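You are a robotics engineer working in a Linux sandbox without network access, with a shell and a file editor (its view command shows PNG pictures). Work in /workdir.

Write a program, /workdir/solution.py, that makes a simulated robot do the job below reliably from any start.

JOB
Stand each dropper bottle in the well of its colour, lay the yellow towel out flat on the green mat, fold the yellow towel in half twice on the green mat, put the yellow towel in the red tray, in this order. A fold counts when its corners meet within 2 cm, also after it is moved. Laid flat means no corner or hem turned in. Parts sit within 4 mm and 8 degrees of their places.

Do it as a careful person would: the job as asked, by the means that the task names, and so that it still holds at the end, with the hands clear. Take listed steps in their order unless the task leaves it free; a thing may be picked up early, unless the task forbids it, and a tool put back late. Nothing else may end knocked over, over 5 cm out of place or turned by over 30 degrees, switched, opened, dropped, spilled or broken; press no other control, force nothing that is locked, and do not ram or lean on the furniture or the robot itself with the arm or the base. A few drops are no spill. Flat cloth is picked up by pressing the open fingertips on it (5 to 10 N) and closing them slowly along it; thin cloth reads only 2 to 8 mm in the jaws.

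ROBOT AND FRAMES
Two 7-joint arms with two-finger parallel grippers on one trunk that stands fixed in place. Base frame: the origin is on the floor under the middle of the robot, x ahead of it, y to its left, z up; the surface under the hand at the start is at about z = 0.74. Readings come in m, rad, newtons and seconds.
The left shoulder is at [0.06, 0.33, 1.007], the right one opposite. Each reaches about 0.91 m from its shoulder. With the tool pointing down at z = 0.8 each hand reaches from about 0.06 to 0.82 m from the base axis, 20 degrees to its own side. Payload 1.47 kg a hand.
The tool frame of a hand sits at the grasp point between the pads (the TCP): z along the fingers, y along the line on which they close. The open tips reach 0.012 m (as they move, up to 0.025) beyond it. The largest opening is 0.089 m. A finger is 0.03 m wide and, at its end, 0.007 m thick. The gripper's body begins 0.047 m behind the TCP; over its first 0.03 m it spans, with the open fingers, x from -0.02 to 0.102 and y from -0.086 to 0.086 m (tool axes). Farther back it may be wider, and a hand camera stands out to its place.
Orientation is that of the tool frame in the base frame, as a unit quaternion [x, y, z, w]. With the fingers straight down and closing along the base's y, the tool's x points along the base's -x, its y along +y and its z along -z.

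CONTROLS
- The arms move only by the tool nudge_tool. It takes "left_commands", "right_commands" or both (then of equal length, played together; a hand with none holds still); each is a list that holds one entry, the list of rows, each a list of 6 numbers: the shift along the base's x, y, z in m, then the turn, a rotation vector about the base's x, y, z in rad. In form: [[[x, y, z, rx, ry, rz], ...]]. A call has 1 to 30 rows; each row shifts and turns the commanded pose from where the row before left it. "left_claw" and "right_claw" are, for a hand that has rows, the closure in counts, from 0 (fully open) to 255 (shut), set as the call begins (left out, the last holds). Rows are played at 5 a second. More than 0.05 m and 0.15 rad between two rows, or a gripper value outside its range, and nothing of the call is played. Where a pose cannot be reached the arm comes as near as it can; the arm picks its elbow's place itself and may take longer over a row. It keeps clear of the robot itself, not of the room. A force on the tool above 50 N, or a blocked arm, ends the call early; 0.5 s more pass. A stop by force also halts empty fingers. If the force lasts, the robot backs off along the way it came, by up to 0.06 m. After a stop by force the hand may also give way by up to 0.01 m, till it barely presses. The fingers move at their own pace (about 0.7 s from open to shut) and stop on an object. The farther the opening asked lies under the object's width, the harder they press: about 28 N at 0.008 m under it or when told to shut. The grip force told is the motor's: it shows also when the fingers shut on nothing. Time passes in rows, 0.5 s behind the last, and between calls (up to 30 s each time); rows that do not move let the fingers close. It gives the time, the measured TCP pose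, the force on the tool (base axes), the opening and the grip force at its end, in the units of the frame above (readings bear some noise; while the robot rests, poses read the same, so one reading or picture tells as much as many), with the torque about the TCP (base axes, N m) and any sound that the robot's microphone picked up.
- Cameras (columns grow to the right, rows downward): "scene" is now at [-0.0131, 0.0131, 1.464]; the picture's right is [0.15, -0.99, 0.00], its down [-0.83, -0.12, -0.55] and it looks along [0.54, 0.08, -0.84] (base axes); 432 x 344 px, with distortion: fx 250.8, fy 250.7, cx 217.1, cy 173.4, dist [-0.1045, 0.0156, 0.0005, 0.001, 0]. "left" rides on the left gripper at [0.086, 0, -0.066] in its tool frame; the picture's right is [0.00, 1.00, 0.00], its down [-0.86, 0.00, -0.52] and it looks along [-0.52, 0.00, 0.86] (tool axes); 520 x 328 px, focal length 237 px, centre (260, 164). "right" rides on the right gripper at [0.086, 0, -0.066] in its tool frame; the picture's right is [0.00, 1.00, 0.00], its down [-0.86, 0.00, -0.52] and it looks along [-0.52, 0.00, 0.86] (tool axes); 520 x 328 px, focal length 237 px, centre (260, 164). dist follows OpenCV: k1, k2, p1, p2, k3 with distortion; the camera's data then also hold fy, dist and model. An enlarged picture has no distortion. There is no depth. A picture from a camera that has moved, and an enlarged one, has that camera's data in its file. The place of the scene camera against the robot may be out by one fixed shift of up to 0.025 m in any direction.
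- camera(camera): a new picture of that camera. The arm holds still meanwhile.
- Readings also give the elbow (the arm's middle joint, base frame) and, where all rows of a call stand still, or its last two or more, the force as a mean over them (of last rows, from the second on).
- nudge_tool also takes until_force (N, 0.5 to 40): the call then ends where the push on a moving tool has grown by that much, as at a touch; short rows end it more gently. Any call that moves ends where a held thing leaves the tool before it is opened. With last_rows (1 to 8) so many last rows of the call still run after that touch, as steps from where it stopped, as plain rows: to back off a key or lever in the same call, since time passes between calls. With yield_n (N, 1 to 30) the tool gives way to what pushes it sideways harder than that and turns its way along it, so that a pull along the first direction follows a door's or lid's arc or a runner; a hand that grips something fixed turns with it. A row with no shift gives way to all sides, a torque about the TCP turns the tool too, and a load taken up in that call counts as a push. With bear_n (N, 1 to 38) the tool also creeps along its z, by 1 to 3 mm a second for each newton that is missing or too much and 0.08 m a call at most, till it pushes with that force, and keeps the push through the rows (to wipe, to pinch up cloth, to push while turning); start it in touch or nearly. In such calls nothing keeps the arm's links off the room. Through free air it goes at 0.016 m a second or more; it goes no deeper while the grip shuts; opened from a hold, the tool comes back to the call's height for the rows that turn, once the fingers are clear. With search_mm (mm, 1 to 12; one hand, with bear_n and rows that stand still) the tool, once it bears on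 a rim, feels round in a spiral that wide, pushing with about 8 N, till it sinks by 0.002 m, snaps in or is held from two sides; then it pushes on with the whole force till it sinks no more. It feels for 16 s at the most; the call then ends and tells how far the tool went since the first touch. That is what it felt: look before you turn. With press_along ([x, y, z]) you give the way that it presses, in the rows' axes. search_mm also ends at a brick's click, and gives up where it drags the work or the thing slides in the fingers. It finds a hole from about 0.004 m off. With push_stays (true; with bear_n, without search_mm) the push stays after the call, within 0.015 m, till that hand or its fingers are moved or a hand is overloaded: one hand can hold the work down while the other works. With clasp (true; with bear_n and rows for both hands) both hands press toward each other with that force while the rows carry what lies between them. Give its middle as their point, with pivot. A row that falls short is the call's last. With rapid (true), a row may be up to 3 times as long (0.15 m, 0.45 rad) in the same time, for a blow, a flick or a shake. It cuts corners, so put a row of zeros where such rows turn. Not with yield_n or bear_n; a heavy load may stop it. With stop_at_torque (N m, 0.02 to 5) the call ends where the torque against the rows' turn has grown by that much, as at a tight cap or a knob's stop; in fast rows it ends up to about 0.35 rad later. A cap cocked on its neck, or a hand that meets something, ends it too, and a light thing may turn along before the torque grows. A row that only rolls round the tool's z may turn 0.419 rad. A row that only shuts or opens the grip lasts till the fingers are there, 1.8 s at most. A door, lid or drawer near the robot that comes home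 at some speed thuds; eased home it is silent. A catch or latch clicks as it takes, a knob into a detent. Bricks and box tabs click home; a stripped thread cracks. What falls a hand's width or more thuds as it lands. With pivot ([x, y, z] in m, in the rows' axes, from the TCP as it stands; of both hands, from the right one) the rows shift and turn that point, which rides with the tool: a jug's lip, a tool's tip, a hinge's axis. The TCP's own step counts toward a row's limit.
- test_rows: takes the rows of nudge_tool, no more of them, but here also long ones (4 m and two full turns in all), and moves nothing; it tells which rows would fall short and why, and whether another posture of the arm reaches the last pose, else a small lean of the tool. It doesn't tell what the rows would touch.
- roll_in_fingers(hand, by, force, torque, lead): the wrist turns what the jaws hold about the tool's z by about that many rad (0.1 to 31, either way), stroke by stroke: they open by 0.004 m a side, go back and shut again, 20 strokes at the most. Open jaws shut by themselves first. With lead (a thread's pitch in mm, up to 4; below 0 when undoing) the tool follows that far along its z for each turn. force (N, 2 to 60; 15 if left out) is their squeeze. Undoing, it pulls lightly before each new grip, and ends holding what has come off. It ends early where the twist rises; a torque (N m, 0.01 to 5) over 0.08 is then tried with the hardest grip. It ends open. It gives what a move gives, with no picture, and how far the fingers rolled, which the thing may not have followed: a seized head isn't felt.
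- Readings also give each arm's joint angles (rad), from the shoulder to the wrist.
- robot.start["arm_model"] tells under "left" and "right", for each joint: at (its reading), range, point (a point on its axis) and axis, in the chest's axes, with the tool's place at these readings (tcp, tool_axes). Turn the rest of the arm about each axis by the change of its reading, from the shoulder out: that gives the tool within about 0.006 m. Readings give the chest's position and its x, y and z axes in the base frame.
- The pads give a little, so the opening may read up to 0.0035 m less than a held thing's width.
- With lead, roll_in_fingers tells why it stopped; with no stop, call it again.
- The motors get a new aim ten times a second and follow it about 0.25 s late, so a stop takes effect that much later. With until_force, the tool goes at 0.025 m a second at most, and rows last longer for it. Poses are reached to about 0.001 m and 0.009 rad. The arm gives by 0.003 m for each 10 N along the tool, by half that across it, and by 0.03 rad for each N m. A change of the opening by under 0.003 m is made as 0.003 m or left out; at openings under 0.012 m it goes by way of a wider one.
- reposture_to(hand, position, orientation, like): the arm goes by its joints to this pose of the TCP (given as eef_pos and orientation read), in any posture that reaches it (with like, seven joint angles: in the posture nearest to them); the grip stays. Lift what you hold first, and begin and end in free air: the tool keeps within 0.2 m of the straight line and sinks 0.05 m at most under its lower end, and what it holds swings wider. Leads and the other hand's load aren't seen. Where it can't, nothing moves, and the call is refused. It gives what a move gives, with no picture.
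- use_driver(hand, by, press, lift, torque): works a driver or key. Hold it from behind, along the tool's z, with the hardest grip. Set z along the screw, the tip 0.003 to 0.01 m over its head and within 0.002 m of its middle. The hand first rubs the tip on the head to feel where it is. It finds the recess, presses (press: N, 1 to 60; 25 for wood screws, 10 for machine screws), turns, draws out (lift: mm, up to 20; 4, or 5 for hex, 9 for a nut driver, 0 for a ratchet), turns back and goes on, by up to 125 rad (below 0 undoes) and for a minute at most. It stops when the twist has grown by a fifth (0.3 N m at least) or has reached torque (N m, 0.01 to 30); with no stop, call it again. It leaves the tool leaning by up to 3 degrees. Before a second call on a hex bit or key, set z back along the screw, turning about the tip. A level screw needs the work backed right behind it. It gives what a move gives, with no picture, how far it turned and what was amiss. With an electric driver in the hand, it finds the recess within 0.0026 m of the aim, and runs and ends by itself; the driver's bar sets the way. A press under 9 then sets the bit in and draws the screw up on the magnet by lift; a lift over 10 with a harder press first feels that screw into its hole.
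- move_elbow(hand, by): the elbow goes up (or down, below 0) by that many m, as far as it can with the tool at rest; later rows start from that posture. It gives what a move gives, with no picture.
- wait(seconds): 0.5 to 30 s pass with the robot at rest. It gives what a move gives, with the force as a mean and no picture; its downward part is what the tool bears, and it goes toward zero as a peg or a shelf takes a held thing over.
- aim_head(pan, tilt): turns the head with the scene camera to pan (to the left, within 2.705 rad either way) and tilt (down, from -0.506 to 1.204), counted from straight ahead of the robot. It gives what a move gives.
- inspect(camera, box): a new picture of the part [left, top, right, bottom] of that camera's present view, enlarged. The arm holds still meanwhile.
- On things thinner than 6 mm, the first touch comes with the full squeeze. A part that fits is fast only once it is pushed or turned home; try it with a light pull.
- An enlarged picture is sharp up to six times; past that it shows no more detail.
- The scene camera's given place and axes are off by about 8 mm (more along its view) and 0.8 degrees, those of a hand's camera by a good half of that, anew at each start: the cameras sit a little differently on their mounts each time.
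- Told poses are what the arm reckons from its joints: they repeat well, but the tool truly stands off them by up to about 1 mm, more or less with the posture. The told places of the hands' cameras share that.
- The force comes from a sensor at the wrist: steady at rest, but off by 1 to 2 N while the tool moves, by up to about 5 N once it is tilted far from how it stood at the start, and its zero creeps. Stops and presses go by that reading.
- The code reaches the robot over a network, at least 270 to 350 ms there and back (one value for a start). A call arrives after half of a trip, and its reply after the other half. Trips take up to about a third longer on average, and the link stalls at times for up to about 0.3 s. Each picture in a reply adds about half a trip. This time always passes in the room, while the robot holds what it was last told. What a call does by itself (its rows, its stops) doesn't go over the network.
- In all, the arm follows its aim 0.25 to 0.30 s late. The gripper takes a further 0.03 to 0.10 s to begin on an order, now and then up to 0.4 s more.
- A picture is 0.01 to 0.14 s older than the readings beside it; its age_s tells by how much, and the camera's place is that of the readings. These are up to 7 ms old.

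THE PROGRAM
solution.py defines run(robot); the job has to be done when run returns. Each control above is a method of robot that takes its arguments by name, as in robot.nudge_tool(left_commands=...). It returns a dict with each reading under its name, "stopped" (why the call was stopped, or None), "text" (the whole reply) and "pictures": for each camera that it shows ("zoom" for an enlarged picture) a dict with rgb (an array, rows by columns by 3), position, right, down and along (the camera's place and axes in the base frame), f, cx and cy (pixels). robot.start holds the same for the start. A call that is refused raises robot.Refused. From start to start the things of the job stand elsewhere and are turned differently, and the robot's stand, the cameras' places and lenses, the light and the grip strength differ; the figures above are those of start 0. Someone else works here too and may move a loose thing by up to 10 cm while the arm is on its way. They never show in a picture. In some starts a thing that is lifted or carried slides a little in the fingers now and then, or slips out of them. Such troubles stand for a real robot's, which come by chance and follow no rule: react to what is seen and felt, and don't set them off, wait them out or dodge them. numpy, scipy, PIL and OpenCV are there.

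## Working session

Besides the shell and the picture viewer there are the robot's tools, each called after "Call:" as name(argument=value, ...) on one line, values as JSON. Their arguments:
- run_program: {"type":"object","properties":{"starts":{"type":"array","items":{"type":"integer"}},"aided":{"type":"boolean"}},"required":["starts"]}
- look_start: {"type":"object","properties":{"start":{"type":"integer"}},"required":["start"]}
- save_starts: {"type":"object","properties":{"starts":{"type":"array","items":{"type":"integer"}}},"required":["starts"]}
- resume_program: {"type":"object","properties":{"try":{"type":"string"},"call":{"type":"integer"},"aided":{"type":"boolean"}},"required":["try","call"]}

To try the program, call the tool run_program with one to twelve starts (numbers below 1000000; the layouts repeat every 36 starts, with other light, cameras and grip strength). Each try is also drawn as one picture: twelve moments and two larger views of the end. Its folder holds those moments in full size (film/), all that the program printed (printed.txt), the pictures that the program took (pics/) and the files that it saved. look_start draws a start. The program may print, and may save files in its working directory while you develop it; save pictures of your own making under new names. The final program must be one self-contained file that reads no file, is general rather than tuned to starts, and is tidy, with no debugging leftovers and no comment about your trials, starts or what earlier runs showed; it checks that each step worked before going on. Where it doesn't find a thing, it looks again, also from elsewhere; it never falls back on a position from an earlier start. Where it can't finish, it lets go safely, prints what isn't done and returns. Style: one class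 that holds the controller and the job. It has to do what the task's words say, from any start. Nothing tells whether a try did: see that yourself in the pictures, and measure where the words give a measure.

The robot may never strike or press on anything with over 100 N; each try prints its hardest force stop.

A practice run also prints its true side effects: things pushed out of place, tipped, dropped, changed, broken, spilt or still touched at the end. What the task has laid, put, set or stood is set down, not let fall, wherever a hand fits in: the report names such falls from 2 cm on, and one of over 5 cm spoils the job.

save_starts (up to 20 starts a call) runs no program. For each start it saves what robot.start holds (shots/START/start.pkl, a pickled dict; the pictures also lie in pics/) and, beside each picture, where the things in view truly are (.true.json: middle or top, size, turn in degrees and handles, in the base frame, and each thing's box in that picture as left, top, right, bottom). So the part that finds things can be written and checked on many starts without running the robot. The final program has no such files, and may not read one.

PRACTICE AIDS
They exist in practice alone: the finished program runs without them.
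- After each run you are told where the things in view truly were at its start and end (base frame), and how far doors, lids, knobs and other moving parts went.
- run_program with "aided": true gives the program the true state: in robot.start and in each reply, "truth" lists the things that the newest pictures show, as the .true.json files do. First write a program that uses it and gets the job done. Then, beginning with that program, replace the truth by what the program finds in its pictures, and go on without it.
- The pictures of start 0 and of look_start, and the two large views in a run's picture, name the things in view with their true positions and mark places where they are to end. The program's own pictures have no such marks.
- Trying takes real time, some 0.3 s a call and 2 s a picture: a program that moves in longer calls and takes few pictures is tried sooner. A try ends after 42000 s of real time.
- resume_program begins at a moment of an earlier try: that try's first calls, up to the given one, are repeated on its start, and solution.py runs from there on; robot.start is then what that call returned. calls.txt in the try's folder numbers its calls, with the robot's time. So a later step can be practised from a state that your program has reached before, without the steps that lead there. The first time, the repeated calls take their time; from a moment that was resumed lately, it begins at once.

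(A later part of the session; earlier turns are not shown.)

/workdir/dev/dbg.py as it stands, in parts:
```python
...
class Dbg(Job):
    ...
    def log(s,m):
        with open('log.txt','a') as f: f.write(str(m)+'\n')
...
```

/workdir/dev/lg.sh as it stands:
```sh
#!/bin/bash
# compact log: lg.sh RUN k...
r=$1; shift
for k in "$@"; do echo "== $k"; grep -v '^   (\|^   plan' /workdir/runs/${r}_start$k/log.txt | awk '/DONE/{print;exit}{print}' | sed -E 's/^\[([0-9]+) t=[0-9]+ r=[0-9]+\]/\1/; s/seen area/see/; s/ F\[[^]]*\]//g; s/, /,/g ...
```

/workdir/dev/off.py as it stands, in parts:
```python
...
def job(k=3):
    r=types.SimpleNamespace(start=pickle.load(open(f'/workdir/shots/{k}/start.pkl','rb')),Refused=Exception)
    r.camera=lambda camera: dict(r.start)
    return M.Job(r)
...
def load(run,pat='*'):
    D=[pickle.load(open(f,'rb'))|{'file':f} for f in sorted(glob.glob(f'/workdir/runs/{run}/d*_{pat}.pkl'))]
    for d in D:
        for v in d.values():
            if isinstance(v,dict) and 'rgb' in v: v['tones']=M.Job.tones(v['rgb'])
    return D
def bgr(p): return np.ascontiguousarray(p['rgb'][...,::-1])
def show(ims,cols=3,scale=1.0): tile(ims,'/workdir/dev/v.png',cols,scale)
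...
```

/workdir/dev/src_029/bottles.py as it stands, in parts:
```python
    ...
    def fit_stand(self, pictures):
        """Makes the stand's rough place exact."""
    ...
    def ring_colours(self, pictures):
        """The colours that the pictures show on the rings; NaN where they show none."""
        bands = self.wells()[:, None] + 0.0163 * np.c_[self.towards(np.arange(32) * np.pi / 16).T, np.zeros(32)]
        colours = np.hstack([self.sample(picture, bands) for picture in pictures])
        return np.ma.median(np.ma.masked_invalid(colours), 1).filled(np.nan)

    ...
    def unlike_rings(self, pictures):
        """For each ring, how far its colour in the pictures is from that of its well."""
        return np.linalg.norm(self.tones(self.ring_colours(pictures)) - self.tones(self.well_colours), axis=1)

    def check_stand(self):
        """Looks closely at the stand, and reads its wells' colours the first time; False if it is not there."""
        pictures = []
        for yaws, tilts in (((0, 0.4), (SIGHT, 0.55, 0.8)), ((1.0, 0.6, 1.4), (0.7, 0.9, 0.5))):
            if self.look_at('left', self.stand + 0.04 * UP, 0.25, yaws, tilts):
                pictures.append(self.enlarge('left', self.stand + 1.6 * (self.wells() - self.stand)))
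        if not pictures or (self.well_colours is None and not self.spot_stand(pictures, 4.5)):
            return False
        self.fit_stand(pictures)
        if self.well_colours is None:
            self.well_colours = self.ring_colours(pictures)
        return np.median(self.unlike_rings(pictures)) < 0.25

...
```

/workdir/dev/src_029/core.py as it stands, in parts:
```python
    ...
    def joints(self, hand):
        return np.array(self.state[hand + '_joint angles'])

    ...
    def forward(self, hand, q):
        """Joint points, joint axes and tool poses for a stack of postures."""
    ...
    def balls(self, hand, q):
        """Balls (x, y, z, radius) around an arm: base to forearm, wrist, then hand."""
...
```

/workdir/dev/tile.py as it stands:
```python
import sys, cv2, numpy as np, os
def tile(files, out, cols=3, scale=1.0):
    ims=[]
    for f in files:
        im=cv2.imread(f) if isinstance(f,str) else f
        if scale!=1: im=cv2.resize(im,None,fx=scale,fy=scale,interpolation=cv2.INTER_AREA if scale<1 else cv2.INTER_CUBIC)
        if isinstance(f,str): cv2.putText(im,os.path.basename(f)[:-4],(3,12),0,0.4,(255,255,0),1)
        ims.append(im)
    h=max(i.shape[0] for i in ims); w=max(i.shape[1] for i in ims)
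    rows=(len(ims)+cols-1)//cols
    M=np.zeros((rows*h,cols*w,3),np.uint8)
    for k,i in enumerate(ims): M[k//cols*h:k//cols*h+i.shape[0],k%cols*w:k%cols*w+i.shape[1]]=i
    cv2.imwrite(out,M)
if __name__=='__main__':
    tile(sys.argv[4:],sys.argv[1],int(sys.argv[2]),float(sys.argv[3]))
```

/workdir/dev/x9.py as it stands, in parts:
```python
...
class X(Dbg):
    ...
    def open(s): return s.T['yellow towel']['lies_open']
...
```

```bash
cd /workdir; cat > dev/b11.py <<'E'
from off import *
D=load('029_start21','zoom')
for d in D[-7:]: print(d['file'][-14:],d['n'],d['stand'])
show([bgr(d['pic']) for d in D[:2]+D[-6:]],4,0.6)
E
cd dev; python3 b11.py; grep -n "stand\|(3[56][0-9] " ../runs/029_start21/log.txt | cut -c1-200 | tail -20; sed -n 350,370p ../runs/029_start21/calls.txt | cut -c1-120; cat ../src/vision.py
```

```text
/d043_zoom.pkl 330 [0.7295 0.3    0.7405]
/d044_zoom.pkl 332 [0.7298 0.3    0.7405]
/d045_zoom.pkl 340 [0.7298 0.3    0.7405]
/d046_zoom.pkl 344 [0.7298 0.3    0.7405]
/d047_zoom.pkl 346 [0.7301 0.3    0.7405]
/d048_zoom.pkl 355 [0.7297 0.2998 0.7405]
/d049_zoom.pkl 358 [0.7297 0.2998 0.7405]
2:[34 t=64 r=172] stand True ([0.12, 0.275], np.float64(0.001))
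29:[152 t=254 r=785] stand True ([0.12, 0.275], np.float64(0.001))
35:[179 t=314 r=943] righted purple True standing False
40:[190 t=347 r=1033] righted purple True standing True
45:[213 t=386 r=1136] stand True ([0.12, 0.275], np.float64(0.001))
53:[239 t=451 r=1303] righted yellow True standing False
58:[249 t=481 r=1384] righted yellow False standing False
59:[254 t=488 r=1403] stand True ([0.12, 0.275], np.float64(0.001))
65:[282 t=550 r=1564] righted yellow True standing True
81:[367 t=687 r=1988] stand False ([0.12, 0.275], np.float64(0.001))
350 661.0 s nudge_tool
351 662.3 s nudge_tool
352 663.8 s nudge_tool
353 664.9 s nudge_tool
354 666.6 s nudge_tool
355 667.0 s inspect
356 670.2 s reposture_to
357 671.3 s nudge_tool
358 671.7 s inspect
359 674.5 s nudge_tool
360 674.9 s camera
361 678.4 s reposture_to
362 679.5 s nudge_tool
363 679.9 s camera
364 683.2 s nudge_tool
365 683.6 s camera
366 686.9 s nudge_tool
367 687.2 s camera

    # ----------------------------------------------------------------- vision

    def shoot(self, camera, box=None):
        """A new picture, with its camera's told frame (right, down, along, place)."""
        if box is None:
            picture = self.call('camera', camera=camera)['pictures'][camera]
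        else:
            picture = self.call('inspect', camera=camera, box=[int(v) for v in box])['pictures']['zoom']
        told = np.eye(4)
        told[:3, :3] = Rotation.from_matrix(
            np.column_stack([picture[key] for key in ('right', 'down', 'along')])).as_matrix()
        told[:3, 3] = picture['position']
        return dict(picture, told=told, camera=camera, tones=self.tones(picture['rgb']))

    def eye(self, picture):
        """Where the picture's camera truly stood."""
        return picture['told'] @ self.mount.get(picture['camera'], np.eye(4))

    def project(self, picture, points):
        eye = self.eye(picture)
        local = (np.asarray(points) - eye[:3, 3]) @ eye[:3, :3]
        flat = local[..., :2] / np.maximum(local[..., 2:], 1e-3)
        if 'dist' in picture:
            radius = np.minimum((flat ** 2).sum(-1, keepdims=True), 3.0)
            flat = flat * (1 + picture['dist'][0] * radius + picture['dist'][1] * radius ** 2)
        return flat * picture['f'] + [picture['cx'] - 0.5, picture['cy'] - 0.5]

    def cast(self, picture, pixels, height):
        """Where the rays through pixels of an undistorted picture meet a level plane."""
        eye = self.eye(picture)
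        flat = (np.asarray(pixels, float) - [picture['cx'] - 0.5, picture['cy'] - 0.5]) / picture['f']
        rays = np.concatenate([flat, np.ones(flat.shape[:-1] + (1,))], -1) @ eye[:3, :3].T
        return eye[:3, 3] + rays * (height - eye[2, 3]) / rays[..., 2:]

    def sample(self, picture, points, layer='rgb'):
        """The picture's colours or tones at points in space; NaN where it does not show them."""
        image = np.asarray(picture[layer], np.float32)
        pixels = self.project(picture, points).astype(np.float32)
        grid = pixels.reshape(-1, pixels.shape[-2], 2)
        values = cv2.remap(image, grid[..., 0], grid[..., 1], cv2.INTER_LINEAR,
                           borderMode=cv2.BORDER_CONSTANT, borderValue=(np.nan,) * 4)
        return values.reshape(pixels.shape[:-1] + image.shape[2:])

    @staticmethod
    def tones(colours):
        """Colours in a form to which light and shade matter little."""
        logs = np.log(np.maximum(np.float32(colours), 0) + 8)
        return logs - 0.65 * logs.mean(-1, keepdims=True)

    def in_sight(self, picture, points):
        """Which points a hand camera's plain picture shows clear of its rim and the open fingers."""
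        u, v = np.moveaxis(self.project(picture, points) - [picture['cx'], picture['cy']], -1, 0)
        return ((np.abs(u) < picture['cx'] - 4) & (np.abs(v) < picture['cy'] - 4)
                & ((v < 0.18 * picture['f']) | (np.abs(u) < 0.3 * picture['f'])))

    @staticmethod
    def grid(centre, half, cell, height):
        """Points of a level raster: rows run along x, columns along y."""
        half = np.broadcast_to(half, 2)
        x, y = (centre[k] + np.arange(-half[k], half[k], cell) for k in (0, 1))
        return np.stack([*np.meshgrid(x, y, indexing='ij'), np.full((len(x), len(y)), height)], -1)

    def vantage(self, target, distance, yaw, tilt):
        """The tool pose whose camera has the target in the clear part of its view."""
        pose = self.frame(target, yaw, tilt)
        sight = np.array([-np.sin(SIGHT), 0, np.cos(SIGHT)])
        return self.moved(pose, -pose[:3, :3] @ (CAMERA_AT + distance * sight))

    def look_at(self, hand, target, distance, yaws=(0.0,), tilts=(SIGHT,)):
        """Aims a hand's camera, preferring the yaws and tilts named first."""
        choices = list(product(enumerate(yaws), enumerate(tilts)))
        poses = [self.vantage(target, distance, yaw, tilt) for (_, yaw), (_, tilt) in choices]
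        return self.travel(hand, poses, [0.4 * (i + j) for (i, _), (j, _) in choices], opening=JAW_SPAN)

    def enlarge(self, hand, points):
        """An enlarged picture of the part of a hand camera's view that holds the points."""
        lens = self.lens[hand]
        told = self.pose(hand) @ lens['told']
        pixels = self.project(dict(lens, told=told), points).reshape(-1, 2)
        size = np.array(lens['rgb'].shape[1::-1])
        half = size * np.clip((np.ptp(pixels, axis=0) / size).max() / 2, 1 / 12, 1 / 2)
        middle = np.clip((pixels.min(0) + pixels.max(0)) / 2, half, size - half)
        return self.shoot(hand, [*(middle - half), *(middle + half)])

    def read_lens(self, hand):
        """A hand camera's data, with its told frame in the tool's."""
        picture = self.shoot(hand)
        return dict(picture, told=np.linalg.inv(self.pose(hand)) @ picture['told'])
```

View /workdir/dev/v.png

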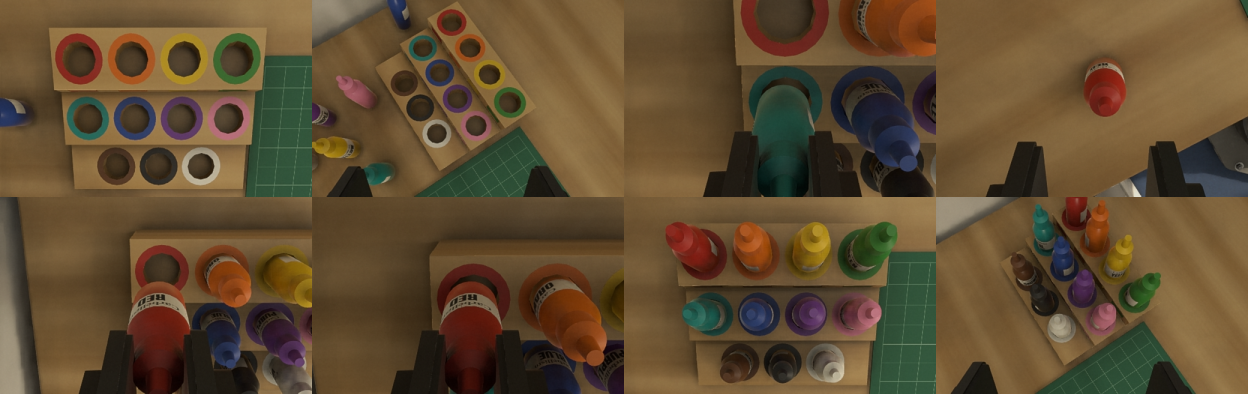

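```bash
cd /workdir/dev; cat > b11.py <<'E'
from off import *
for run in ['029_start21','029_start14','029_start13','027_start13','027_start18']:
    D=load(run,'zoom')
    if not D: continue
    j=job(); j.mount=D[0]['mount']; j.table_z=D[0]['stand'][2]; j.stand=D[2]['stand']; j.stand_yaw=0.
    j.well_colours=j.ring_colours([d['pic'] for d in D[:2]])
    # the last pair of pictures that check_stand took: 3 calls apart
    idx=[i for i in range(len(D)-1) if D[i+1]['n']-D[i]['n']==3 and np.allclose(D[i]['stand'],D[i+1]['stand'])]
    for i in idx[-3:]:
        P=[D[i]['pic'],D[i+1]['pic']]; j.stand=D[i]['stand'].copy(); j.stand_yaw=0.; j.fit_stand(P)
        a=j.unlike_rings(P); b=np.nanmin([j.unlike_rings([p]) for p in P],0)
        out=[]
        for sh in ([.02,0,0],[0,.042,0],[.046,0,0],[0.05,0.05,0],[0,.01,0]):
            s0=j.stand.copy(); j.stand=s0+sh; out.append(round(float(np.nanmedian(np.nanmin([j.unlike_rings([p]) for p in P],0))),2)); j.stand=s0
        print(run,D[i]['n'],np.round((j.stand-D[i]['stand'])*1000,1),round(j.stand_yaw,3),np.median(a).round(2),np.median(b).round(2),out)
E
python3 b11.py 2>&1 | grep -v Warn
```

```text
029_start21 355 [0.2 0.2 0. ] 0.001 0.25 0.22 [0.39, 0.58, 0.62, 0.63, 0.31]
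029_start14 422 [-0.  0.  0.] 0.003 0.2 0.17 [0.37, 0.49, 0.61, 0.62, 0.21]
029_start14 478 [-0.   0.6  0. ] 0.004 0.22 0.21 [0.35, 0.57, 0.62, 0.62, 0.26]
029_start14 484 [-0.1 -0.3  0. ] 0.004 0.24 0.23 [0.49, 0.57, 0.63, 0.63, 0.34]
029_start13 138 [-0.1  0.   0. ] -0.002 0.05 0.05 [0.64, 0.52, 0.67, 0.68, 0.32]
027_start13 184 [ 0.  -0.1  0. ] -0.001 0.2 0.19 [0.41, 0.62, 0.65, 0.68, 0.3]
```

```bash
cd /workdir; W=170 dev/lg.sh 029 33 | grep -v "aim [a-z]* err\|well shift\|touch after" | tail -50
```

```text
167   fallen plan black NONE
167   fallen plan pink NONE
182   fallen plan black upright 0.0 opening 0.04 cost 3.6
182   fallen plan pink NONE
184 aim fallen black err [0.8,-1.1,-1.4] axis 114 
184   fallen plan black upright 0.0 opening 0.04 cost 0.2
192 righted black True standing False
192   fallen plan pink NONE
192   fallen plan black upright 1.0 opening 0.04 cost 1.0
194 aim fallen black err [0.9,-2.0,-1.4] axis 180 
194   fallen plan black upright 1.0 opening 0.04 cost 0.9
203 righted black True standing True
203   fallen plan pink NONE
217   fallen plan pink NONE
232   fallen plan pink NONE
236 FAILED orange (([0.519,0.395,0.753]),90) | l [0.539,0.389,0.815] w0.01
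241 stand True ([0.12,0.274],(0.001))
255 found 2+2/4 {'teal': 6,'red': 1}{'pink': ([0.827,0.457,0.752],(([0.825,0.458,0.752]),90)),'orange': ([0.523,0.394,0.752],(([0.519,0.395,0.753]),90))}
255   fallen plan pink NONE
255   fallen plan orange upright 0.0 opening 0.04 cost -0.0
258 aim fallen orange err [-0.2,-1.5,-1.4] axis -171 
258   fallen plan orange upright 1.0 opening 0.04 cost 1.7
267 righted orange True standing True
267   fallen plan pink NONE
281   fallen plan pink NONE
295   fallen plan pink NONE
309   fallen plan pink NONE
311 aim fallen pink err [1.4,-1.5,-0.4] axis -85 
311   fallen plan pink NONE
311 righted pink False standing False
316 stand True ([0.12,0.275],(0.0))
327 found 0+1/1 {}{'pink': ([0.827,0.453,0.752],(([0.825,0.458,0.752]),90))}
327   fallen plan pink NONE
330 aim fallen pink err [1.1,-1.4,-0.4] axis -85 
330   fallen plan pink NONE
330 righted pink False standing False
335 stand True ([0.12,0.275],(0.001))
346 found 0+1/1 {}{'pink': ([0.827,0.45,0.752],(([0.825,0.458,0.752]),90))}
346   fallen plan pink NONE
349 aim fallen pink err [1.4,-1.2,-0.4] axis -85 
349   fallen plan pink NONE
349 righted pink False standing False
354 stand True ([0.12,0.275],(0.001))
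365 found 0+1/1 {}{'pink': ([0.827,0.464,0.752],(([0.825,0.458,0.752]),90))}
365   fallen plan pink NONE
368 aim fallen pink err [1.1,-0.7,-0.4] axis -85 
368   fallen plan pink NONE
368 righted pink False standing False
381 stand False ([0.12,0.275],(0.0))
381 BOTTLES False bias [1.3,0.0]
```

```bash
cd /workdir; sed -i 's/return np.median(self.unlike_rings(pictures)) < 0.25$/return np.median(self.unlike_rings(pictures)) < 0.25 + 0.01 * len(self.racked)/' src/bottles.py; W=190 dev/lg.sh 029 33 | grep -v "aim [a-z]* err\|well shift\|touch after" | head -32; grep "^(12[4-9]," runs/029_start33/joints.txt | python3 -c "
import sys
for l in sys.stdin:
    n,c,o,k=eval(l); print(n,c,o['left_eef_pos'],o['left_ft_force'],o['left_joint angles'],o['left_elbow'],{a:b for a,b in k.items() if a!='orientation'})"; grep "(12[5-9] " runs/029_start33/log.txt
```

```text
== 33
31 survey True [0.661,0.024] 0.473 -0.228
37 stand True ([0.12,0.274],(0.002))
48 found 11+0/11 {'yellow': 3,'pink': 3,'purple': 3,'white': 1,'orange': 4,'blue': 4,'green': 3,'teal': 6,'black': 1,'red': 1,'brown': 3}{}
53 KNOCKED pink [0.5,-0.866,0.0]
58 stand True ([0.12,0.275],(0.001))
69 found 10+1/11 {'purple': 3,'yellow': 3,'orange': 3,'blue': 1,'green': 3,'white': 1,'black': 1,'teal': 5,'red': 1,'brown': 1}{'pink': ([0.775,0.478,0.752],(([0.777,0.476,0.752]),89))}
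69   fallen plan pink NONE
84   fallen plan pink NONE
101   fallen plan pink NONE
108 DROPPED
108 FAILED black (([0.556,0.46 ,0.753]),90) | l [0.624,0.398,0.877] w0.01
113 stand True ([0.12,0.274],(0.002))
124 found 7+2/9 {'purple': 3,'orange': 3,'yellow': 6,'blue': 1,'teal': 8,'brown': 3,'red': 1}{'pink': ([0.775,0.478,0.752],(([0.777,0.476,0.752]),89)),'black': ([0.558,0.457,0.752],(([0.556,
124   fallen plan pink NONE
124   fallen plan black NONE
126 aim fallen black err [0.3,-0.5,-1.4] axis 141 
126   fallen plan black NONE
132 pushed black True | l [0.53,0.439,0.919] w0.0
132 righted black True standing False
132   fallen plan pink NONE
132   fallen plan black NONE
134 aim fallen pink err [1.0,-1.0,-0.4] axis -17 
134   fallen plan pink NONE
139 pushed pink True | l [0.792,0.463,0.922] w0.0
139 righted pink True standing False
139   fallen plan black NONE
139   fallen plan pink NONE
153   fallen plan black NONE
153   fallen plan pink NONE
167   fallen plan black NONE
167   fallen plan pink NONE
125 nudge_tool [0.5063, 0.4218, 0.9217] [0.8, 0.6, 0.0] [-1.063, -0.262, 0.895, 2.463, 0.133, 0.552, 0.344] [0.0742, 0.271, 1.298] {'left_commands': (5, [0.007, 0.098, -0.098, 0.001, -0.005, 0.6]), 'left_claw': 0}
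127 reposture_to [0.5548, 0.4428, 1.0212] [1.1, 1.2, -1.0] [-1.538, -0.572, 1.246, 2.168, 0.384, 0.798, -0.674] [0.1049, 0.1842, 1.2619] {'hand': 'left', 'position': [0.6190553681886756, 0.4402705929416401, 0.9188952994476818], 'like': [-2.1978335947898517, -1.0022179381828522, 1.6851800450117398, 1.7117317086880064, 0.7686832472842294, 1.2158602170743815, -2.191419496833232]}
128 nudge_tool [0.6187, 0.4406, 0.9188] [-0.5, 0.9, -0.5] [-2.421, -0.564, 2.159, 1.747, 0.187, 1.021, -1.836] [0.225, 0.2431, 1.239] {'left_commands': (11, [0.064, -0.003, -0.102, 0.153, 0.686, -1.239]), 'left_claw': 255}
129 nudge_tool [0.6198, 0.4404, 0.7994] [0.0, 1.0, -0.3] [-2.519, -0.735, 2.311, 1.845, 0.314, 0.759, -1.852] [0.2631, 0.2312, 1.201] {'left_commands': (6, [0.0, -0.0, -0.12, -0.004, -0.008, -0.001])}
   (127 reposture_to) stopped (left hand): the force on the tool passed its limit at 50 N (the readings are from after the stop); the commanded pose is 
```

```bash
cd /workdir; cat > dev/jj.py <<'E'
import sys,re
run,lo,hi=sys.argv[1],int(sys.argv[2]),int(sys.argv[3])
for l in open(f'/workdir/runs/{run}/joints.txt'):
    n=int(l[1:l.index(',')])
    if lo<=n<=hi:
        import numpy as np
        n,c,o,k=eval(l); f=lambda v:str([round(x,3) for x in v]).replace(' ','')
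        print(n,c[:5],' '.join(f"{h[0]}{f(o[h+'_eef_pos'])} F{f(o[h+'_ft_force'])} w{o[h+'_width']}" for h in ('left','right') if any(a.startswith(h) for a in k) or k.get('hand')==h or len(sys.argv)>4),str({a.replace('_commands',''):(b if not isinstance(b,list) else f(b)) for a,b in k.items() if a not in('orientation','press_along','like','position')}).replace(' ',''))
for l in open(f'/workdir/runs/{run}/log.txt'):
    m=re.match(r'   \((\d+) ',l)
    if m and lo<=int(m[1])<=hi and 'stop' in l: print(l.strip()[:220])
E
python3 dev/jj.py 029_start14 818 825 a; python3 dev/jj.py 029_start29 145 154 a
```

```text
818 nudge l[0.33,0.299,1.08] F[0.5,0.7,-0.9] w0.0 r[0.331,-0.4,1.08] F[0.0,0.5,-0.3] w0.0888 {'right':(9,[0.048,-0.414,-0.011,-0.0,0.452,-0.002])}
819 repos l[0.33,0.299,1.08] F[0.3,0.8,-0.8] w0.0 r[0.29,-0.101,0.837] F[-0.2,0.1,0.4] w0.0888 {'hand':'right'}
820 nudge l[0.33,0.299,1.08] F[0.1,0.5,-0.6] w0.0 r[0.29,-0.101,0.837] F[-0.2,0.2,0.3] w0.0 {'right':(1,[-0.0,-0.0,-0.0,0.002,-0.0,-0.004]),'right_claw':255}
821 repos l[0.528,0.132,0.84] F[-0.4,1.0,-0.1] w0.0 r[0.29,-0.101,0.837] F[-0.4,-0.2,0.6] w0.0 {'hand':'left'}
822 nudge l[0.528,0.132,0.841] F[-0.4,0.9,-0.3] w0.0 r[0.29,-0.101,0.837] F[-0.3,-0.1,0.5] w0.0 {'left':(1,[-0.0,-0.0,0.0,0.0,0.002,-0.001]),'left_claw':255}
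823 nudge l[0.527,0.133,0.782] F[-0.5,1.1,-0.3] w0.0 r[0.291,-0.102,0.778] F[-0.1,0.1,0.5] w0.0 {'left':(3,[-0.0,-0.0,-0.059,-0.001,0.004,0.001]),'right':(3,[0.0,-0.0,-0.058,0.002,0.0,0.004])}
824 nudge l[0.527,0.132,0.782] F[-0.5,1.0,-0.4] w0.0 r[0.292,-0.1,0.768] F[-1.7,0.3,6.0] w0.0 {'bear_n':12,'push_stays':True,'right':(8,[0.0,0.0,0.0,0.0,0.0,0.0])}
825 nudge l[0.527,0.132,0.772] F[-2.2,1.6,6.9] w0.0 r[0.292,-0.1,0.768] F[-1.3,0.4,4.9] w0.0 {'bear_n':5,'left':(7,[0.0,0.0,0.0,0.0,0.0,0.0])}
(824 nudge_tool) stopped in row 5 (right hand): the force on the tool passed its limit at 123 N (the readings are from after the stop); the command
145 nudge l[0.547,0.081,0.771] F[-0.6,2.5,5.7] w0.0436 r[0.534,-0.034,0.768] F[-0.2,-1.5,4.5] w0.044 {'bear_n':6,'left':(1,[-0.0,-0.007,-0.001,0.012,-0.001,0.0]),'left_claw':129,'right':(1,[-0.0,0.007,-0.001,-0.014,-0.001,0.0]),'right_claw':129}
146 nudge l[0.547,0.083,0.768] F[-2.0,14.2,4.5] w0.0568 r[0.537,-0.035,0.766] F[-0.2,-12.3,6.8] w0.0581 {'bear_n':6,'left':(1,[-0.0,-0.007,-0.002,0.004,-0.0,0.0]),'left_claw':89,'right':(1,[-0.0,0.007,-0.002,-0.005,-0.0,0.0]),'right_claw':89}
147 nudge l[0.548,0.083,0.763] F[-4.2,25.5,4.6] w0.07 r[0.54,-0.035,0.764] F[0.7,-21.3,8.7] w0.0713 {'bear_n':6,'left':(1,[-0.0,-0.008,-0.004,-0.015,0.001,0.0]),'left_claw':49,'right':(1,[-0.0,0.007,-0.003,0.015,0.0,0.0]),'right_claw':49}
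148 nudge l[0.55,0.081,0.758] F[0.8,1.9,1.5] w0.0869 r[0.54,-0.036,0.76] F[-0.6,-2.4,2.0] w0.086 {'bear_n':6,'left':(1,[-0.0,-0.008,-0.005,-0.015,0.0,0.0]),'left_claw':9,'right':(1,[-0.0,0.007,-0.005,0.015,0.0,0.0]),'right_claw':9}
149 nudge l[0.532,0.082,0.756] F[3.7,4.2,5.1] w0.088 r[0.522,-0.036,0.759] F[1.2,-2.4,3.8] w0.0827 {'bear_n':5,'left':(4,[-0.02,0.0,0.0,0.0,0.0,0.0]),'right':(4,[-0.02,0.0,0.0,0.0,0.0,0.0])}
150 nudge l[0.53,0.081,0.794] F[1.5,3.1,0.6] w0.0856 r[0.519,-0.036,0.796] F[-1.0,-1.8,-0.5] w0.0827 {'left':(3,[0.0,0.0,0.04,0.0,0.0,0.0]),'right':(3,[0.0,0.0,0.04,0.0,0.0,0.0])}
151 nudge l[0.529,0.081,0.878] F[1.6,2.5,-0.5] w0.0856 r[0.52,-0.036,0.88] F[-1.2,-1.4,-0.8] w0.0827 {'left':(2,[0.0,0.0,0.085,0.0,0.0,0.0]),'right':(2,[0.0,0.0,0.083,0.0,0.0,0.0])}
152 nudge l[0.527,0.086,0.918] F[12.7,5.3,-36.0] w0.0825 r[0.526,-0.029,0.906] F[-11.8,-3.9,35.9] w0.0832 {'left':(2,[0.0,0.0,0.061,0.0,0.0,0.0])}
153 nudge l[0.503,0.107,0.905] F[0.2,4.2,-8.6] w0.0851 r[0.507,-0.007,0.905] F[-5.7,2.3,1.0] w0.0827 {'left':(7,[-0.197,0.214,0.162,-0.083,-0.545,-0.036])}
154 nudge l[0.509,0.106,0.917] F[0.4,0.9,-0.2] w0.086 r[0.382,-0.048,1.036] F[-0.2,-0.4,0.0] w0.0889 {'right':(6,[-0.129,-0.043,0.128,0.015,-0.714,0.157]),'right_claw':0}
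(148 nudge_tool) stopped in row 1 (right hand): the force on the tool passed its limit at 50 N (the readings are from after the stop) (hand on the
(153 nudge_tool) stopped in row 2 (left hand): the force on the tool passed its limit at 74 N (the readings are from after the stop) (hand on the o
```

```bash
cd /workdir; python3 dev/jj.py 029_start15 260 264 a;  python3 dev/jj.py 029_start29 136 142 a; cd dev; cat > b12.py <<'E'
from off import *
j=job(33); j.wall_y=0.024+0.473
a=np.array([-1.063, -0.262, 0.895, 2.463, 0.133, 0.552, 0.344]); b=np.array([-2.1978, -1.0022, 1.6852, 1.7117, 0.7687, 1.2159, -2.1914])
q=a+np.linspace(0,1,11)[:,None]*(b-a); B=j.balls('left',q); g=j.wall_y-(B[...,1]+B[...,3])
print((g.min(1)*1000).round(),g.argmin(1)); print(j.forward('left',q)[2][:,:3,3].round(3))
E
python3 b12.py; grep -h "stopped.*limit" ../runs/02[6789]_start*/log.txt | cut -c1-150 | head -20
```

```text
260 nudge l[0.347,0.167,0.768] F[3.1,-4.1,6.2] w0.0 r[0.637,-0.098,0.768] F[-4.3,-0.1,11.9] w0.0 {'bear_n':5,'left':(8,[-0.044,0.04,0.0,0.0,0.0,0.0])}
261 nudge l[0.344,0.17,0.806] F[0.0,-0.8,0.2] w0.0 r[0.638,-0.098,0.768] F[-3.4,-0.3,11.0] w0.0 {'left':(2,[0.0,0.0,0.04,0.0,0.0,0.0])}
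262 nudge l[0.388,0.128,0.782] F[-0.1,-0.8,0.4] w0.0 r[0.635,-0.099,0.774] F[0.5,0.4,0.5] w0.0 {'left':(4,[0.044,-0.041,-0.024,0.005,0.004,-0.002]),'right':(4,[-0.001,-0.0,0.014,-0.004,0.008,-0.0])}
263 nudge l[0.39,0.128,0.769] F[0.2,-1.0,1.3] w0.0 r[0.635,-0.099,0.775] F[0.4,0.2,0.4] w0.0 {'bear_n':12,'push_stays':True,'left':(8,[0.0,0.0,0.0,0.0,0.0,0.0])}
264 nudge l[0.39,0.128,0.769] F[0.3,-0.6,1.2] w0.0 r[0.636,-0.098,0.768] F[-1.3,-0.3,5.2] w0.0 {'bear_n':5,'right':(7,[0.0,0.0,0.0,0.0,0.0,0.0])}
(263 nudge_tool) stopped in row 7 (left hand): the force on the tool passed its limit at 74 N (the readings are from after the stop); the commanded
136 nudge l[0.551,-0.105,0.862] F[0.3,0.1,-0.9] w0.0024 r[0.687,-0.093,0.856] F[0.1,0.4,-0.5] w0.0033 {'left':(4,[-0.004,0.013,0.098,0.005,-0.014,-0.003]),'right':(4,[-0.003,-0.003,0.097,-0.006,0.009,-0.004])}
137 nudge l[0.637,0.109,1.057] F[-2.4,-17.5,0.0] w0.0024 r[0.634,-0.056,1.06] F[2.8,17.9,-0.3] w0.0035 {'left':(16,[0.09,0.229,0.194,0.275,-0.487,-1.71]),'right':(16,[-0.05,0.023,0.201,0.106,-0.041,-1.829])}
138 nudge l[0.635,0.107,1.057] F[-0.6,-4.7,-0.3] w0.0024 r[0.632,-0.052,1.06] F[0.5,5.0,-0.1] w0.0033 {'until_force':2.5,'left':(20,[0.0,0.096,0.0,0.0,0.0,0.0]),'right':(20,[0.0,-0.099,0.0,0.0,0.0,0.0])}
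139 nudge l[0.736,0.105,0.999] F[-0.4,-3.4,0.0] w0.0024 r[0.733,-0.053,0.999] F[0.6,3.2,-0.2] w0.0033 {'left':(7,[0.1,-0.003,-0.059,0.019,-0.215,0.073]),'right':(7,[0.1,0.001,-0.061,0.021,-0.19,-0.021])}
140 nudge l[0.505,0.101,0.798] F[0.0,-2.8,0.2] w0.0024 r[0.493,-0.051,0.794] F[0.8,3.7,0.5] w0.0033 {'left':(11,[-0.23,-0.005,-0.201,0.161,0.682,-0.006]),'right':(11,[-0.24,0.003,-0.206,-0.085,0.283,-0.003])}
141 nudge l[0.546,0.1,0.774] F[-0.4,-0.8,1.4] w0.0024 r[0.534,-0.05,0.771] F[-0.8,2.7,2.6] w0.0033 {'left':(6,[0.04,-0.001,-0.023,-0.001,-0.004,-0.002]),'right':(6,[0.04,0.001,-0.024,0.002,0.0,0.003])}
142 nudge l[0.547,0.1,0.773] F[-1.4,0.0,5.7] w0.0024 r[0.534,-0.05,0.77] F[-1.4,1.8,5.6] w0.0033 {'bear_n':6,'left':(4,[0.0,0.0,0.0,0.0,0.0,0.0]),'right':(4,[0.0,0.0,0.0,0.0,0.0,0.0])}
[18. 21. 15. 14. 17. 24. 32. 36. 30. 23. 14.] [21 16 16 16 16 16 16 20 20 20 20]
[[0.506 0.423 0.921]
 [0.519 0.435 0.958]
 [0.53  0.442 0.988]
 [0.541 0.445 1.012]
 [0.552 0.445 1.028]
 [0.564 0.442 1.034]
 [0.576 0.439 1.03 ]
 [0.59  0.436 1.017]
 [0.602 0.435 0.993]
 [0.612 0.437 0.96 ]
 [0.619 0.44  0.919]]
   (227 nudge_tool) stopped in row 2 (left hand): the force on the tool passed its limit at 66 N (the readings are from after the stop); the commanded
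   (49 nudge_tool) stopped in row 1 (right hand): the force on the tool passed its limit at 62 N (the readings are from after the stop); the commande
   (824 nudge_tool) stopped in row 5 (right hand): the force on the tool passed its limit at 123 N (the readings are from after the stop); the command
   (263 nudge_tool) stopped in row 7 (left hand): the force on the tool passed its limit at 74 N (the readings are from after the stop); the commanded
   (148 nudge_tool) stopped in row 1 (right hand): the force on the tool passed its limit at 50 N (the readings are from after the stop) (hand on the 
   (153 nudge_tool) stopped in row 2 (left hand): the force on the tool passed its limit at 74 N (the readings are from after the stop) (hand on the o
   (127 reposture_to) stopped (left hand): the force on the tool passed its limit at 50 N (the readings are from after the stop); the commanded pose i
```

```bash
cd /workdir; grep -l "limit at 6[26] N" runs/02[6789]_start*/log.txt; for r in $(grep -l "limit at 66 N" runs/02[6789]_start*/log.txt | cut -d/ -f2); do python3 dev/jj.py $r 225 227 a; done;  for r in $(grep -l "limit at 62 N" runs/02[6789]_start*/log.txt | cut -d/ -f2); do python3 dev/jj.py $r 47 49 a; done; grep -h "(824 \|(263 " runs/029_start14/log.txt runs/029_start15/log.txt; ls runs/029_start14; tail -5 runs/029_start14/printed.txt; grep -c "'bear_n': 6, " runs/029_start*/joints.txt | head -3
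```

```text
runs/027_start0/log.txt
runs/027_start24/log.txt
   (824 nudge_tool) stopped in row 5 (right hand): the force on the tool passed its limit at 123 N (the readings are from after the stop); the command
   (263 nudge_tool) stopped in row 7 (left hand): the force on the tool passed its limit at 74 N (the readings are from after the stop); the commanded
calls.txt
d001_zoom.pkl
d002_zoom.pkl
d003_zoom.pkl
d004_zoom.pkl
d005_zoom.pkl
d006_zoom.pkl
d007_zoom.pkl
d008_zoom.pkl
d009_zoom.pkl
d010_zoom.pkl
d011_zoom.pkl
d012_zoom.pkl
d013_zoom.pkl
d014_zoom.pkl
d015_zoom.pkl
d016_zoom.pkl
d017_zoom.pkl
d018_zoom.pkl
d019_zoom.pkl
d020_zoom.pkl
d021_zoom.pkl
d022_zoom.pkl
d023_zoom.pkl
d024_zoom.pkl
d025_zoom.pkl
d026_zoom.pkl
d027_zoom.pkl
d028_zoom.pkl
d029_zoom.pkl
d030_zoom.pkl
d031_zoom.pkl
d032_zoom.pkl
d033_zoom.pkl
d034_zoom.pkl
d035_zoom.pkl
d036_zoom.pkl
d037_zoom.pkl
d038_zoom.pkl
d039_zoom.pkl
d040_zoom.pkl
d041_zoom.pkl
d042_zoom.pkl
d043_zoom.pkl
d044_zoom.pkl
d045_zoom.pkl
d046_zoom.pkl
d047_zoom.pkl
d048_zoom.pkl
d049_zoom.pkl
d050_zoom.pkl
d051_zoom.pkl
d052_zoom.pkl
d053_zoom.pkl
d054_zoom.pkl
d055_zoom.pkl
d056_zoom.pkl
d057_zoom.pkl
d058_zoom.pkl
d059_towel.pkl
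d060_marks.pkl
d061_towel.pkl
d062_marks.pkl
d063_towel.pkl
d064_marks.pkl
d065_towel.pkl
d066_marks.pkl
d067_towel.pkl
d068_marks.pkl
d069_towel.pkl
d070_towel.pkl
d071_towel.pkl
d072_towel.pkl
d073_marks.pkl
d074_towel.pkl
d075_marks.pkl
d076_towel.pkl
d077_marks.pkl
d078_towel.pkl
d079_towel.pkl
d080_towel.pkl
d081_towel.pkl
d082_marks.pkl
d083_towel.pkl
film
film.png
joints.txt
log.txt
pics
printed.txt
solution.py
runs/029_start13/joints.txt:53
runs/029_start14/joints.txt:71
runs/029_start15/joints.txt:98Traceback (most recent call last):
  File "/workdir/dev/jj.py", line 7, in <module>
    n,c,o,k=eval(l); f=lambda v:str([round(x,3) for x in v]).replace(' ','')
    ^^^^^^^
ValueError: too many values to unpack (expected 4)
Traceback (most recent call last):
  File "/workdir/dev/jj.py", line 7, in <module>
    n,c,o,k=eval(l); f=lambda v:str([round(x,3) for x in v]).replace(' ','')
    ^^^^^^^
ValueError: too many values to unpack (expected 4)
```

```bash
cd /workdir; grep -h -B2 -A1 "limit at 6[26] N" runs/027_start0/log.txt runs/027_start24/log.txt | cut -c1-330; for k in 0 24; do grep -h "^(\(22[67]\|4[89]\)," runs/027_start$k/joints.txt | cut -c1-60,330-900 | head -4; done | cut -c1-420; grep -h "limit at" runs/029_start1[45]/log.txt
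```

```text
   plan FAILED [('left', 30), ('right', 30)] best {'left': [104.8, 105.0], 'right': [0.3, 0.3]}
[220 t=450 r=3384] pair ('a', 1) ('d', 1) apart 0.295 way 1.0
   (227 nudge_tool) stopped in row 2 (left hand): the force on the tool passed its limit at 66 N (the readings are from after the stop); the commanded
[227 t=468 r=3473] pinch l11/14 r10/4 => {'l': 0.0023, 'r': 0.0103}
--
[37 t=68 r=199] pair ('a', 3) ('c', 74) apart 0.211 way -1.0
   (47 nudge_tool) stopped in row 3 (right hand): the arm was blocked; the commanded pose is now the measured one
   (49 nudge_tool) stopped in row 1 (right hand): the force on the tool passed its limit at 62 N (the readings are from after the stop); the commande
[49 t=98 r=470] pinch l8/21 r6/15 l11/10 r5/7 l10/10 r4/-2 l11/9 r2/-16 => {'l': 0.0052, 'r': 0.0108}
(48, 'nudge_tool', [2.347, 0.593, -2.197, 2.059, 0.524, 1.47
(49, 'nudge_tool', [2.597, 0.937, -2.311, 2.412, 0.653, 1.49
(226, 'nudge_tool', [2.264, 0.552, -1.621, 2.77, 1.0, 0.67, 
(227, 'nudge_tool', [2.267, 0.548, -1.625, 2.775, 1.005, 0.6
(48, 'nudge_tool', [1.62, 1.129, -1.077, 1.449, 0.812, 1.309
(49, 'nudge_tool', [1.623, 1.126, -1.077, 1.454, 0.808, 1.3,
(226, 'nudge_tool', [-0.869, -0.651, 1.169, 2.71, 0.792, 0.8
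(227, 'nudge_tool', [-1.03, -0.489, 1.401, 2.744, 0.85, 0.67
   (824 nudge_tool) stopped in row 5 (right hand): the force on the tool passed its limit at 123 N (the readings are from after the stop); the command
   (263 nudge_tool) stopped in row 7 (left hand): the force on the tool passed its limit at 74 N (the readings are from after the stop); the commanded
```

```bash
cd /workdir; for f in runs/028_start*/log.txt runs/029_start*/log.txt; do grep -A12 "FOLD2" $f | grep -v "^   (" | grep "FOLD2\|ridge\|seen" | head -3 | sed -E 's/ F\[[^]]*\]//g; s/seen area.*stray/seen/; s/[lr] \[[^]]*\]//g' | tr '\n' ' ' | sed "s|^|$(echo $f | cut -d/ -f2) |" | cut -c1-260; echo; done | grep -v '^$'; sed -n 1,75p dev/x11.py
```

```text
028_start0 [330 t=715 r=4910] FOLD2 [347 t=754 r=5212]   ridge True calls 6 |  w0.0042 |  w0.0027 [360 t=777 r=5407] seen 8.3 blunt 1.86 QUART | open 0.27 top 0.764 gaps [6, 17, 19, 21, 24, 25] 
028_start1 [165 t=369 r=2360] FOLD2 [179 t=402 r=2639]   ridge True calls 3 |  w0.0048 |  w0.0028 [192 t=427 r=2811] seen 5.7 blunt 1.96 QUART | open 0.26 top 0.757 gaps [7, 8, 8, 12, 12, 12] 
028_start17 [390 t=852 r=5589] FOLD2 [404 t=886 r=5827]   ridge True calls 3 |  w0.0041 |  w0.0041 [418 t=913 r=6014] seen 3.0 blunt 1.91 QUART | open 0.26 top 0.758 gaps [3, 5, 8, 17, 18, 20] 
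028_start18 [240 t=539 r=3830] FOLD2 [253 t=572 r=4112]   ridge True calls 3 |  w0.0048 |  w0.004 [267 t=599 r=4324] seen 3.2 blunt 1.89 QUART | open 0.26 top 0.759 gaps [5, 5, 7, 12, 12, 15] 
028_start22 [330 t=719 r=5391] FOLD2 [343 t=752 r=5621]   ridge True calls 3 |  w0.004 |  w0.004 [357 t=776 r=5800] seen 10.7 blunt 2.37 | open 0.27 top 0.761 gaps [3, 15, 16, 18, 19, 19] 
028_start24 [422 t=882 r=5615] FOLD2 [436 t=910 r=5829]   ridge True calls 3 |  w0.004 |  w0.0032 [450 t=935 r=6026] seen 8.7 blunt 2.08 QUART | open 0.28 top 0.764 gaps [4, 14, 16, 18, 19, 19] 
028_start4 [452 t=936 r=5904] FOLD2 [465 t=963 r=6118]   ridge True calls 3 |  w0.0041 |  w0.0032 [478 t=986 r=6294] seen 8.7 blunt 2.42 QUART | open 0.26 top 0.763 gaps [8, 9, 9, 10, 14, 15] 
029_start13 [863 t=1702 r=7447] FOLD2 [876 t=1736 r=7836]   ridge True calls 3 |  w0.0039 |  w0.0028 [887 t=1759 r=8099] seen 8.8 blunt 2.29 est [14] | open 0.26 top 0.762 gaps [5, 11, 12, 12, 15, 18] 
029_start19 [411 t=938 r=5877] FOLD2 [424 t=971 r=6065]   ridge True calls 3 |  w0.0036 |  w0.0032 [436 t=997 r=6217] seen 12.9 blunt 2.36 est [25] | open 0.28 top 0.768 gaps [7, 8, 16, 19, 19, 22] 
029_start25 [208 t=450 r=3024] FOLD2 [222 t=484 r=3227]   ridge True calls 3 |  w0.0108 |  w0.0028 [234 t=506 r=3366] seen 40.7 blunt 2.10 est [75] | open 0.31 top 0.773 gaps [3, 32, 74, 75, 97, 99] 
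029_start29 [489 t=1067 r=7378] FOLD2 [502 t=1100 r=7793]   ridge True calls 3 |  w0.0044 |  w0.0029 [514 t=1125 r=8088] seen 29.3 blunt 1.99 est [53] | open 0.29 top 0.764 gaps [12, 13, 38, 42, 48, 52] 
029_start3 [291 t=645 r=4345] FOLD2 [305 t=679 r=4641]   ridge True calls 3 |  w0.0097 |  w0.0036 [317 t=703 r=4828] seen 44.1 blunt 2.03 est [110] | open 0.32 top 0.773 gaps [4, 33, 76, 79, 106, 110] 
BOTTLES={33:'wall drop',14:'stand drop',13:'stand wall',21:'drop stand'}
ORDER=[3,22,15,19,25,27,29,35,33,14,13,21]
KINDS={'A':(0.008,0.043,0.1),'B':(0.002,0.026,0.12),'V':(0.008,0.04,0.1)}
COMBOS=['As','Bp','Vp','Bs','Ap','Vs']
class X(Dbg):
    LIMIT=8500
    drop=None; knocks=None; repairs=0; nlay=7
    def loose_corners(s,t):
        if 'lc' not in t: t['lc']=Job.loose_corners(s,t)
        return t['lc']
    # ---- bottles
    def rack_bottle(s,w,plan):
        if s.knocks is None:
            F=s.feet; s.knocks={}
            for kind in BOTTLES[s.k].split():
                free=[v for v in F if v not in s.knocks]
                if kind=='wall': v=sorted(free,key=lambda v:-F[v][1])[1]
                elif kind=='stand': v=min(free,key=lambda v:np.linalg.norm(F[v]-s.stand+[0.12,0,0]))
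                else: v=min(free,key=lambda v:np.linalg.norm(F[v]-s.stand+[0.17,-0.06,0]))
                s.knocks[v]=kind
        kind=s.knocks.pop(w,None)
        if kind in ('wall','stand'):
            s.enter(plan,CAP_OPENING); g=plan['left']['path'][1]; s.move({'left':[s.moved(g,0.03*UP),g]},speed=0.1)
            c=s.unit(g[:3,1]*[1,1,0]); c*=np.sign(c@([0.3,1,0] if kind=='wall' else [1,0.1,0]))
            if s.hand_room([s.moved(g,0.05*c)],CAP_OPENING,w)[0]<0.002: c=-c
            s.move({'left':[s.moved(g,0.048*c)]},speed=0.025,until_force=5); s.leave({'left':[s.moved(s.pose('left'),0.1*UP)]}); s.say(f'KNOCKED {NAMES[w]} {r3(c)}'); return False
        s.drop=w if kind else None
        return Dbg.rack_bottle(s,w,plan)
    def move(s,paths,*a,**k):
        if s.drop is not None and s.holds_bottle():
            s.drop=None; p=s.pose('left')
            Job.move(s,{'left':[s.moved(p,0.05*UP),s.moved(p,0.06*UP,[0.15,0.2,0])]}); s.stay(['left'],opening=0.032); s.stay(['left'],opening=0.01); s.say('DROPPED'); return False
        return Job.move(s,paths,*a,**k)
    # ---- fold 2 lay
    def lay_path(s,hand,grip,crease,centre,way,low):
        path=Job.lay_path(s,hand,grip,crease,centre,way,low); s.nlay=7
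        if low<0.01 or s.lay==0: return path
        w=np.r_[way,0]; last=s.moved(path[4],0.02*w-0.011*UP)
        if s.lay==2:
            tip=last[:3,3]+0.025*last[:3,2]; last=s.moved(last,turn=0.3*np.cross(UP,w)); last=s.moved(last,0.003*UP,to=tip-0.025*last[:3,2])
        s.nlay=8
        return path[:5]+[last,s.moved(last,(path[5]-path[4])[:3,3]+0.005*UP),s.moved(path[6],0.02*w)]
    def lay_fold(s,plan):
        paths={hand:plan[hand]['path'][-s.nlay:] for hand in HANDS}
        if not (s.move({h:paths[h][:2] for h in HANDS},speed=0.15,settle=2) and s.holds_cloth(HANDS) and s.move({h:paths[h][2:-2] for h in HANDS},speed=0.12)):
            s.say('  laid False',HANDS); return False
        s.stay(HANDS,2,opening=0.03); s.leave({h:paths[h][-2:] for h in HANDS}); s.say(f'  laid L{s.lay if s.nlay==8 else 0}'); return True
    def fold_again(s,t):
        n=s.n; r=Dbg.fold_again(s,t)
        if s.n==n and s.lay==2: s.lay=1; r=Dbg.fold_again(s,t)
        return r
    # ---- carrying
    def spot(s,t,kind):
        if kind!='V': return s.spine(t,0.5)
        c,=s.loose_corners(t); C=s.corners(t); v=C[np.linalg.norm(C-c['place'],axis=1).argmax()]; return v,s.unit(v-t['middle'])
    def carry(s,t,combo,real):
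        kind,rel=combo; inset,opening,roll=KINDS[kind]; spine,out=s.spot(t,kind); s.say(f"CARRY {combo} {'real' if real else 'mini'}")
        paths,costs=[],[]
        if real: s.find_tray()
        for grip,cost in s.straddles(spine-inset*out,out,opening):
            grip=s.moved(grip,turn=roll*np.array([-out[1],out[0],0]))
            if not real:
                paths.append([s.moved(grip,[*(a*out),h]) for a,h in ((0,0.08),(0,0),(0.005,0.04),(0.012,0.045),(0.04,0.012),(0.04,0.09))]); costs.append(cost); continue
            for quarter,skew in product(range(4),(0,0.25,-0.25)):
                way=s.towards(s.tray_yaw+quarter*np.pi/2+skew+(kind=='V')*np.pi/4); turn=s.wrapped(s.heading(way)-s.heading(out))
                if abs(turn)<1.7:
                    offset=Rotation.from_rotvec(turn*UP).apply(grip[:3,3]-[*spine,0]); e={'A':0.067,'B':0.07,'V':0.095}[kind]
                    paths.append([s.moved(grip,0.08*UP),grip,s.moved(grip,[*(0.01*out),0.045])]+[s.moved(grip,offset,turn*UP,to=[*(s.tray+run*way),h]) for run,h in ((-0.078-e,0.055),(-0.045,0.06),(e-0.032,0.05),(e,0.014),(e,0.09))])
                    costs.append(cost+6*abs(skew)+0.7*abs(turn))
        s.mind_tray(0.0 if real else 0.02); plan=s.plan({'right':(paths,costs)}); s.mind_tray()
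        if not plan or not s.enter(plan,opening): s.say('  no plan'); return None
        path=plan['right']['path']
        s.move({'right':[s.moved(path[1],0.022*UP)]},speed=0.15,settle=2); free=s.state; s.press(plan,10); off=s.load('right',free)
        s.work_finger({'right':out},np.linspace(opening-0.008,0.012,4 if opening>0.03 else 2),10); s.bear(plan,2,10,opening=0); w0=s.width('right')
        if not (s.holds_cloth(plan) and s.move({'right':path[2:3]},speed=0.1) and s.holds_cloth(plan) and s.move({'right':path[3:-2]},speed=0.12,settle=2)):
```

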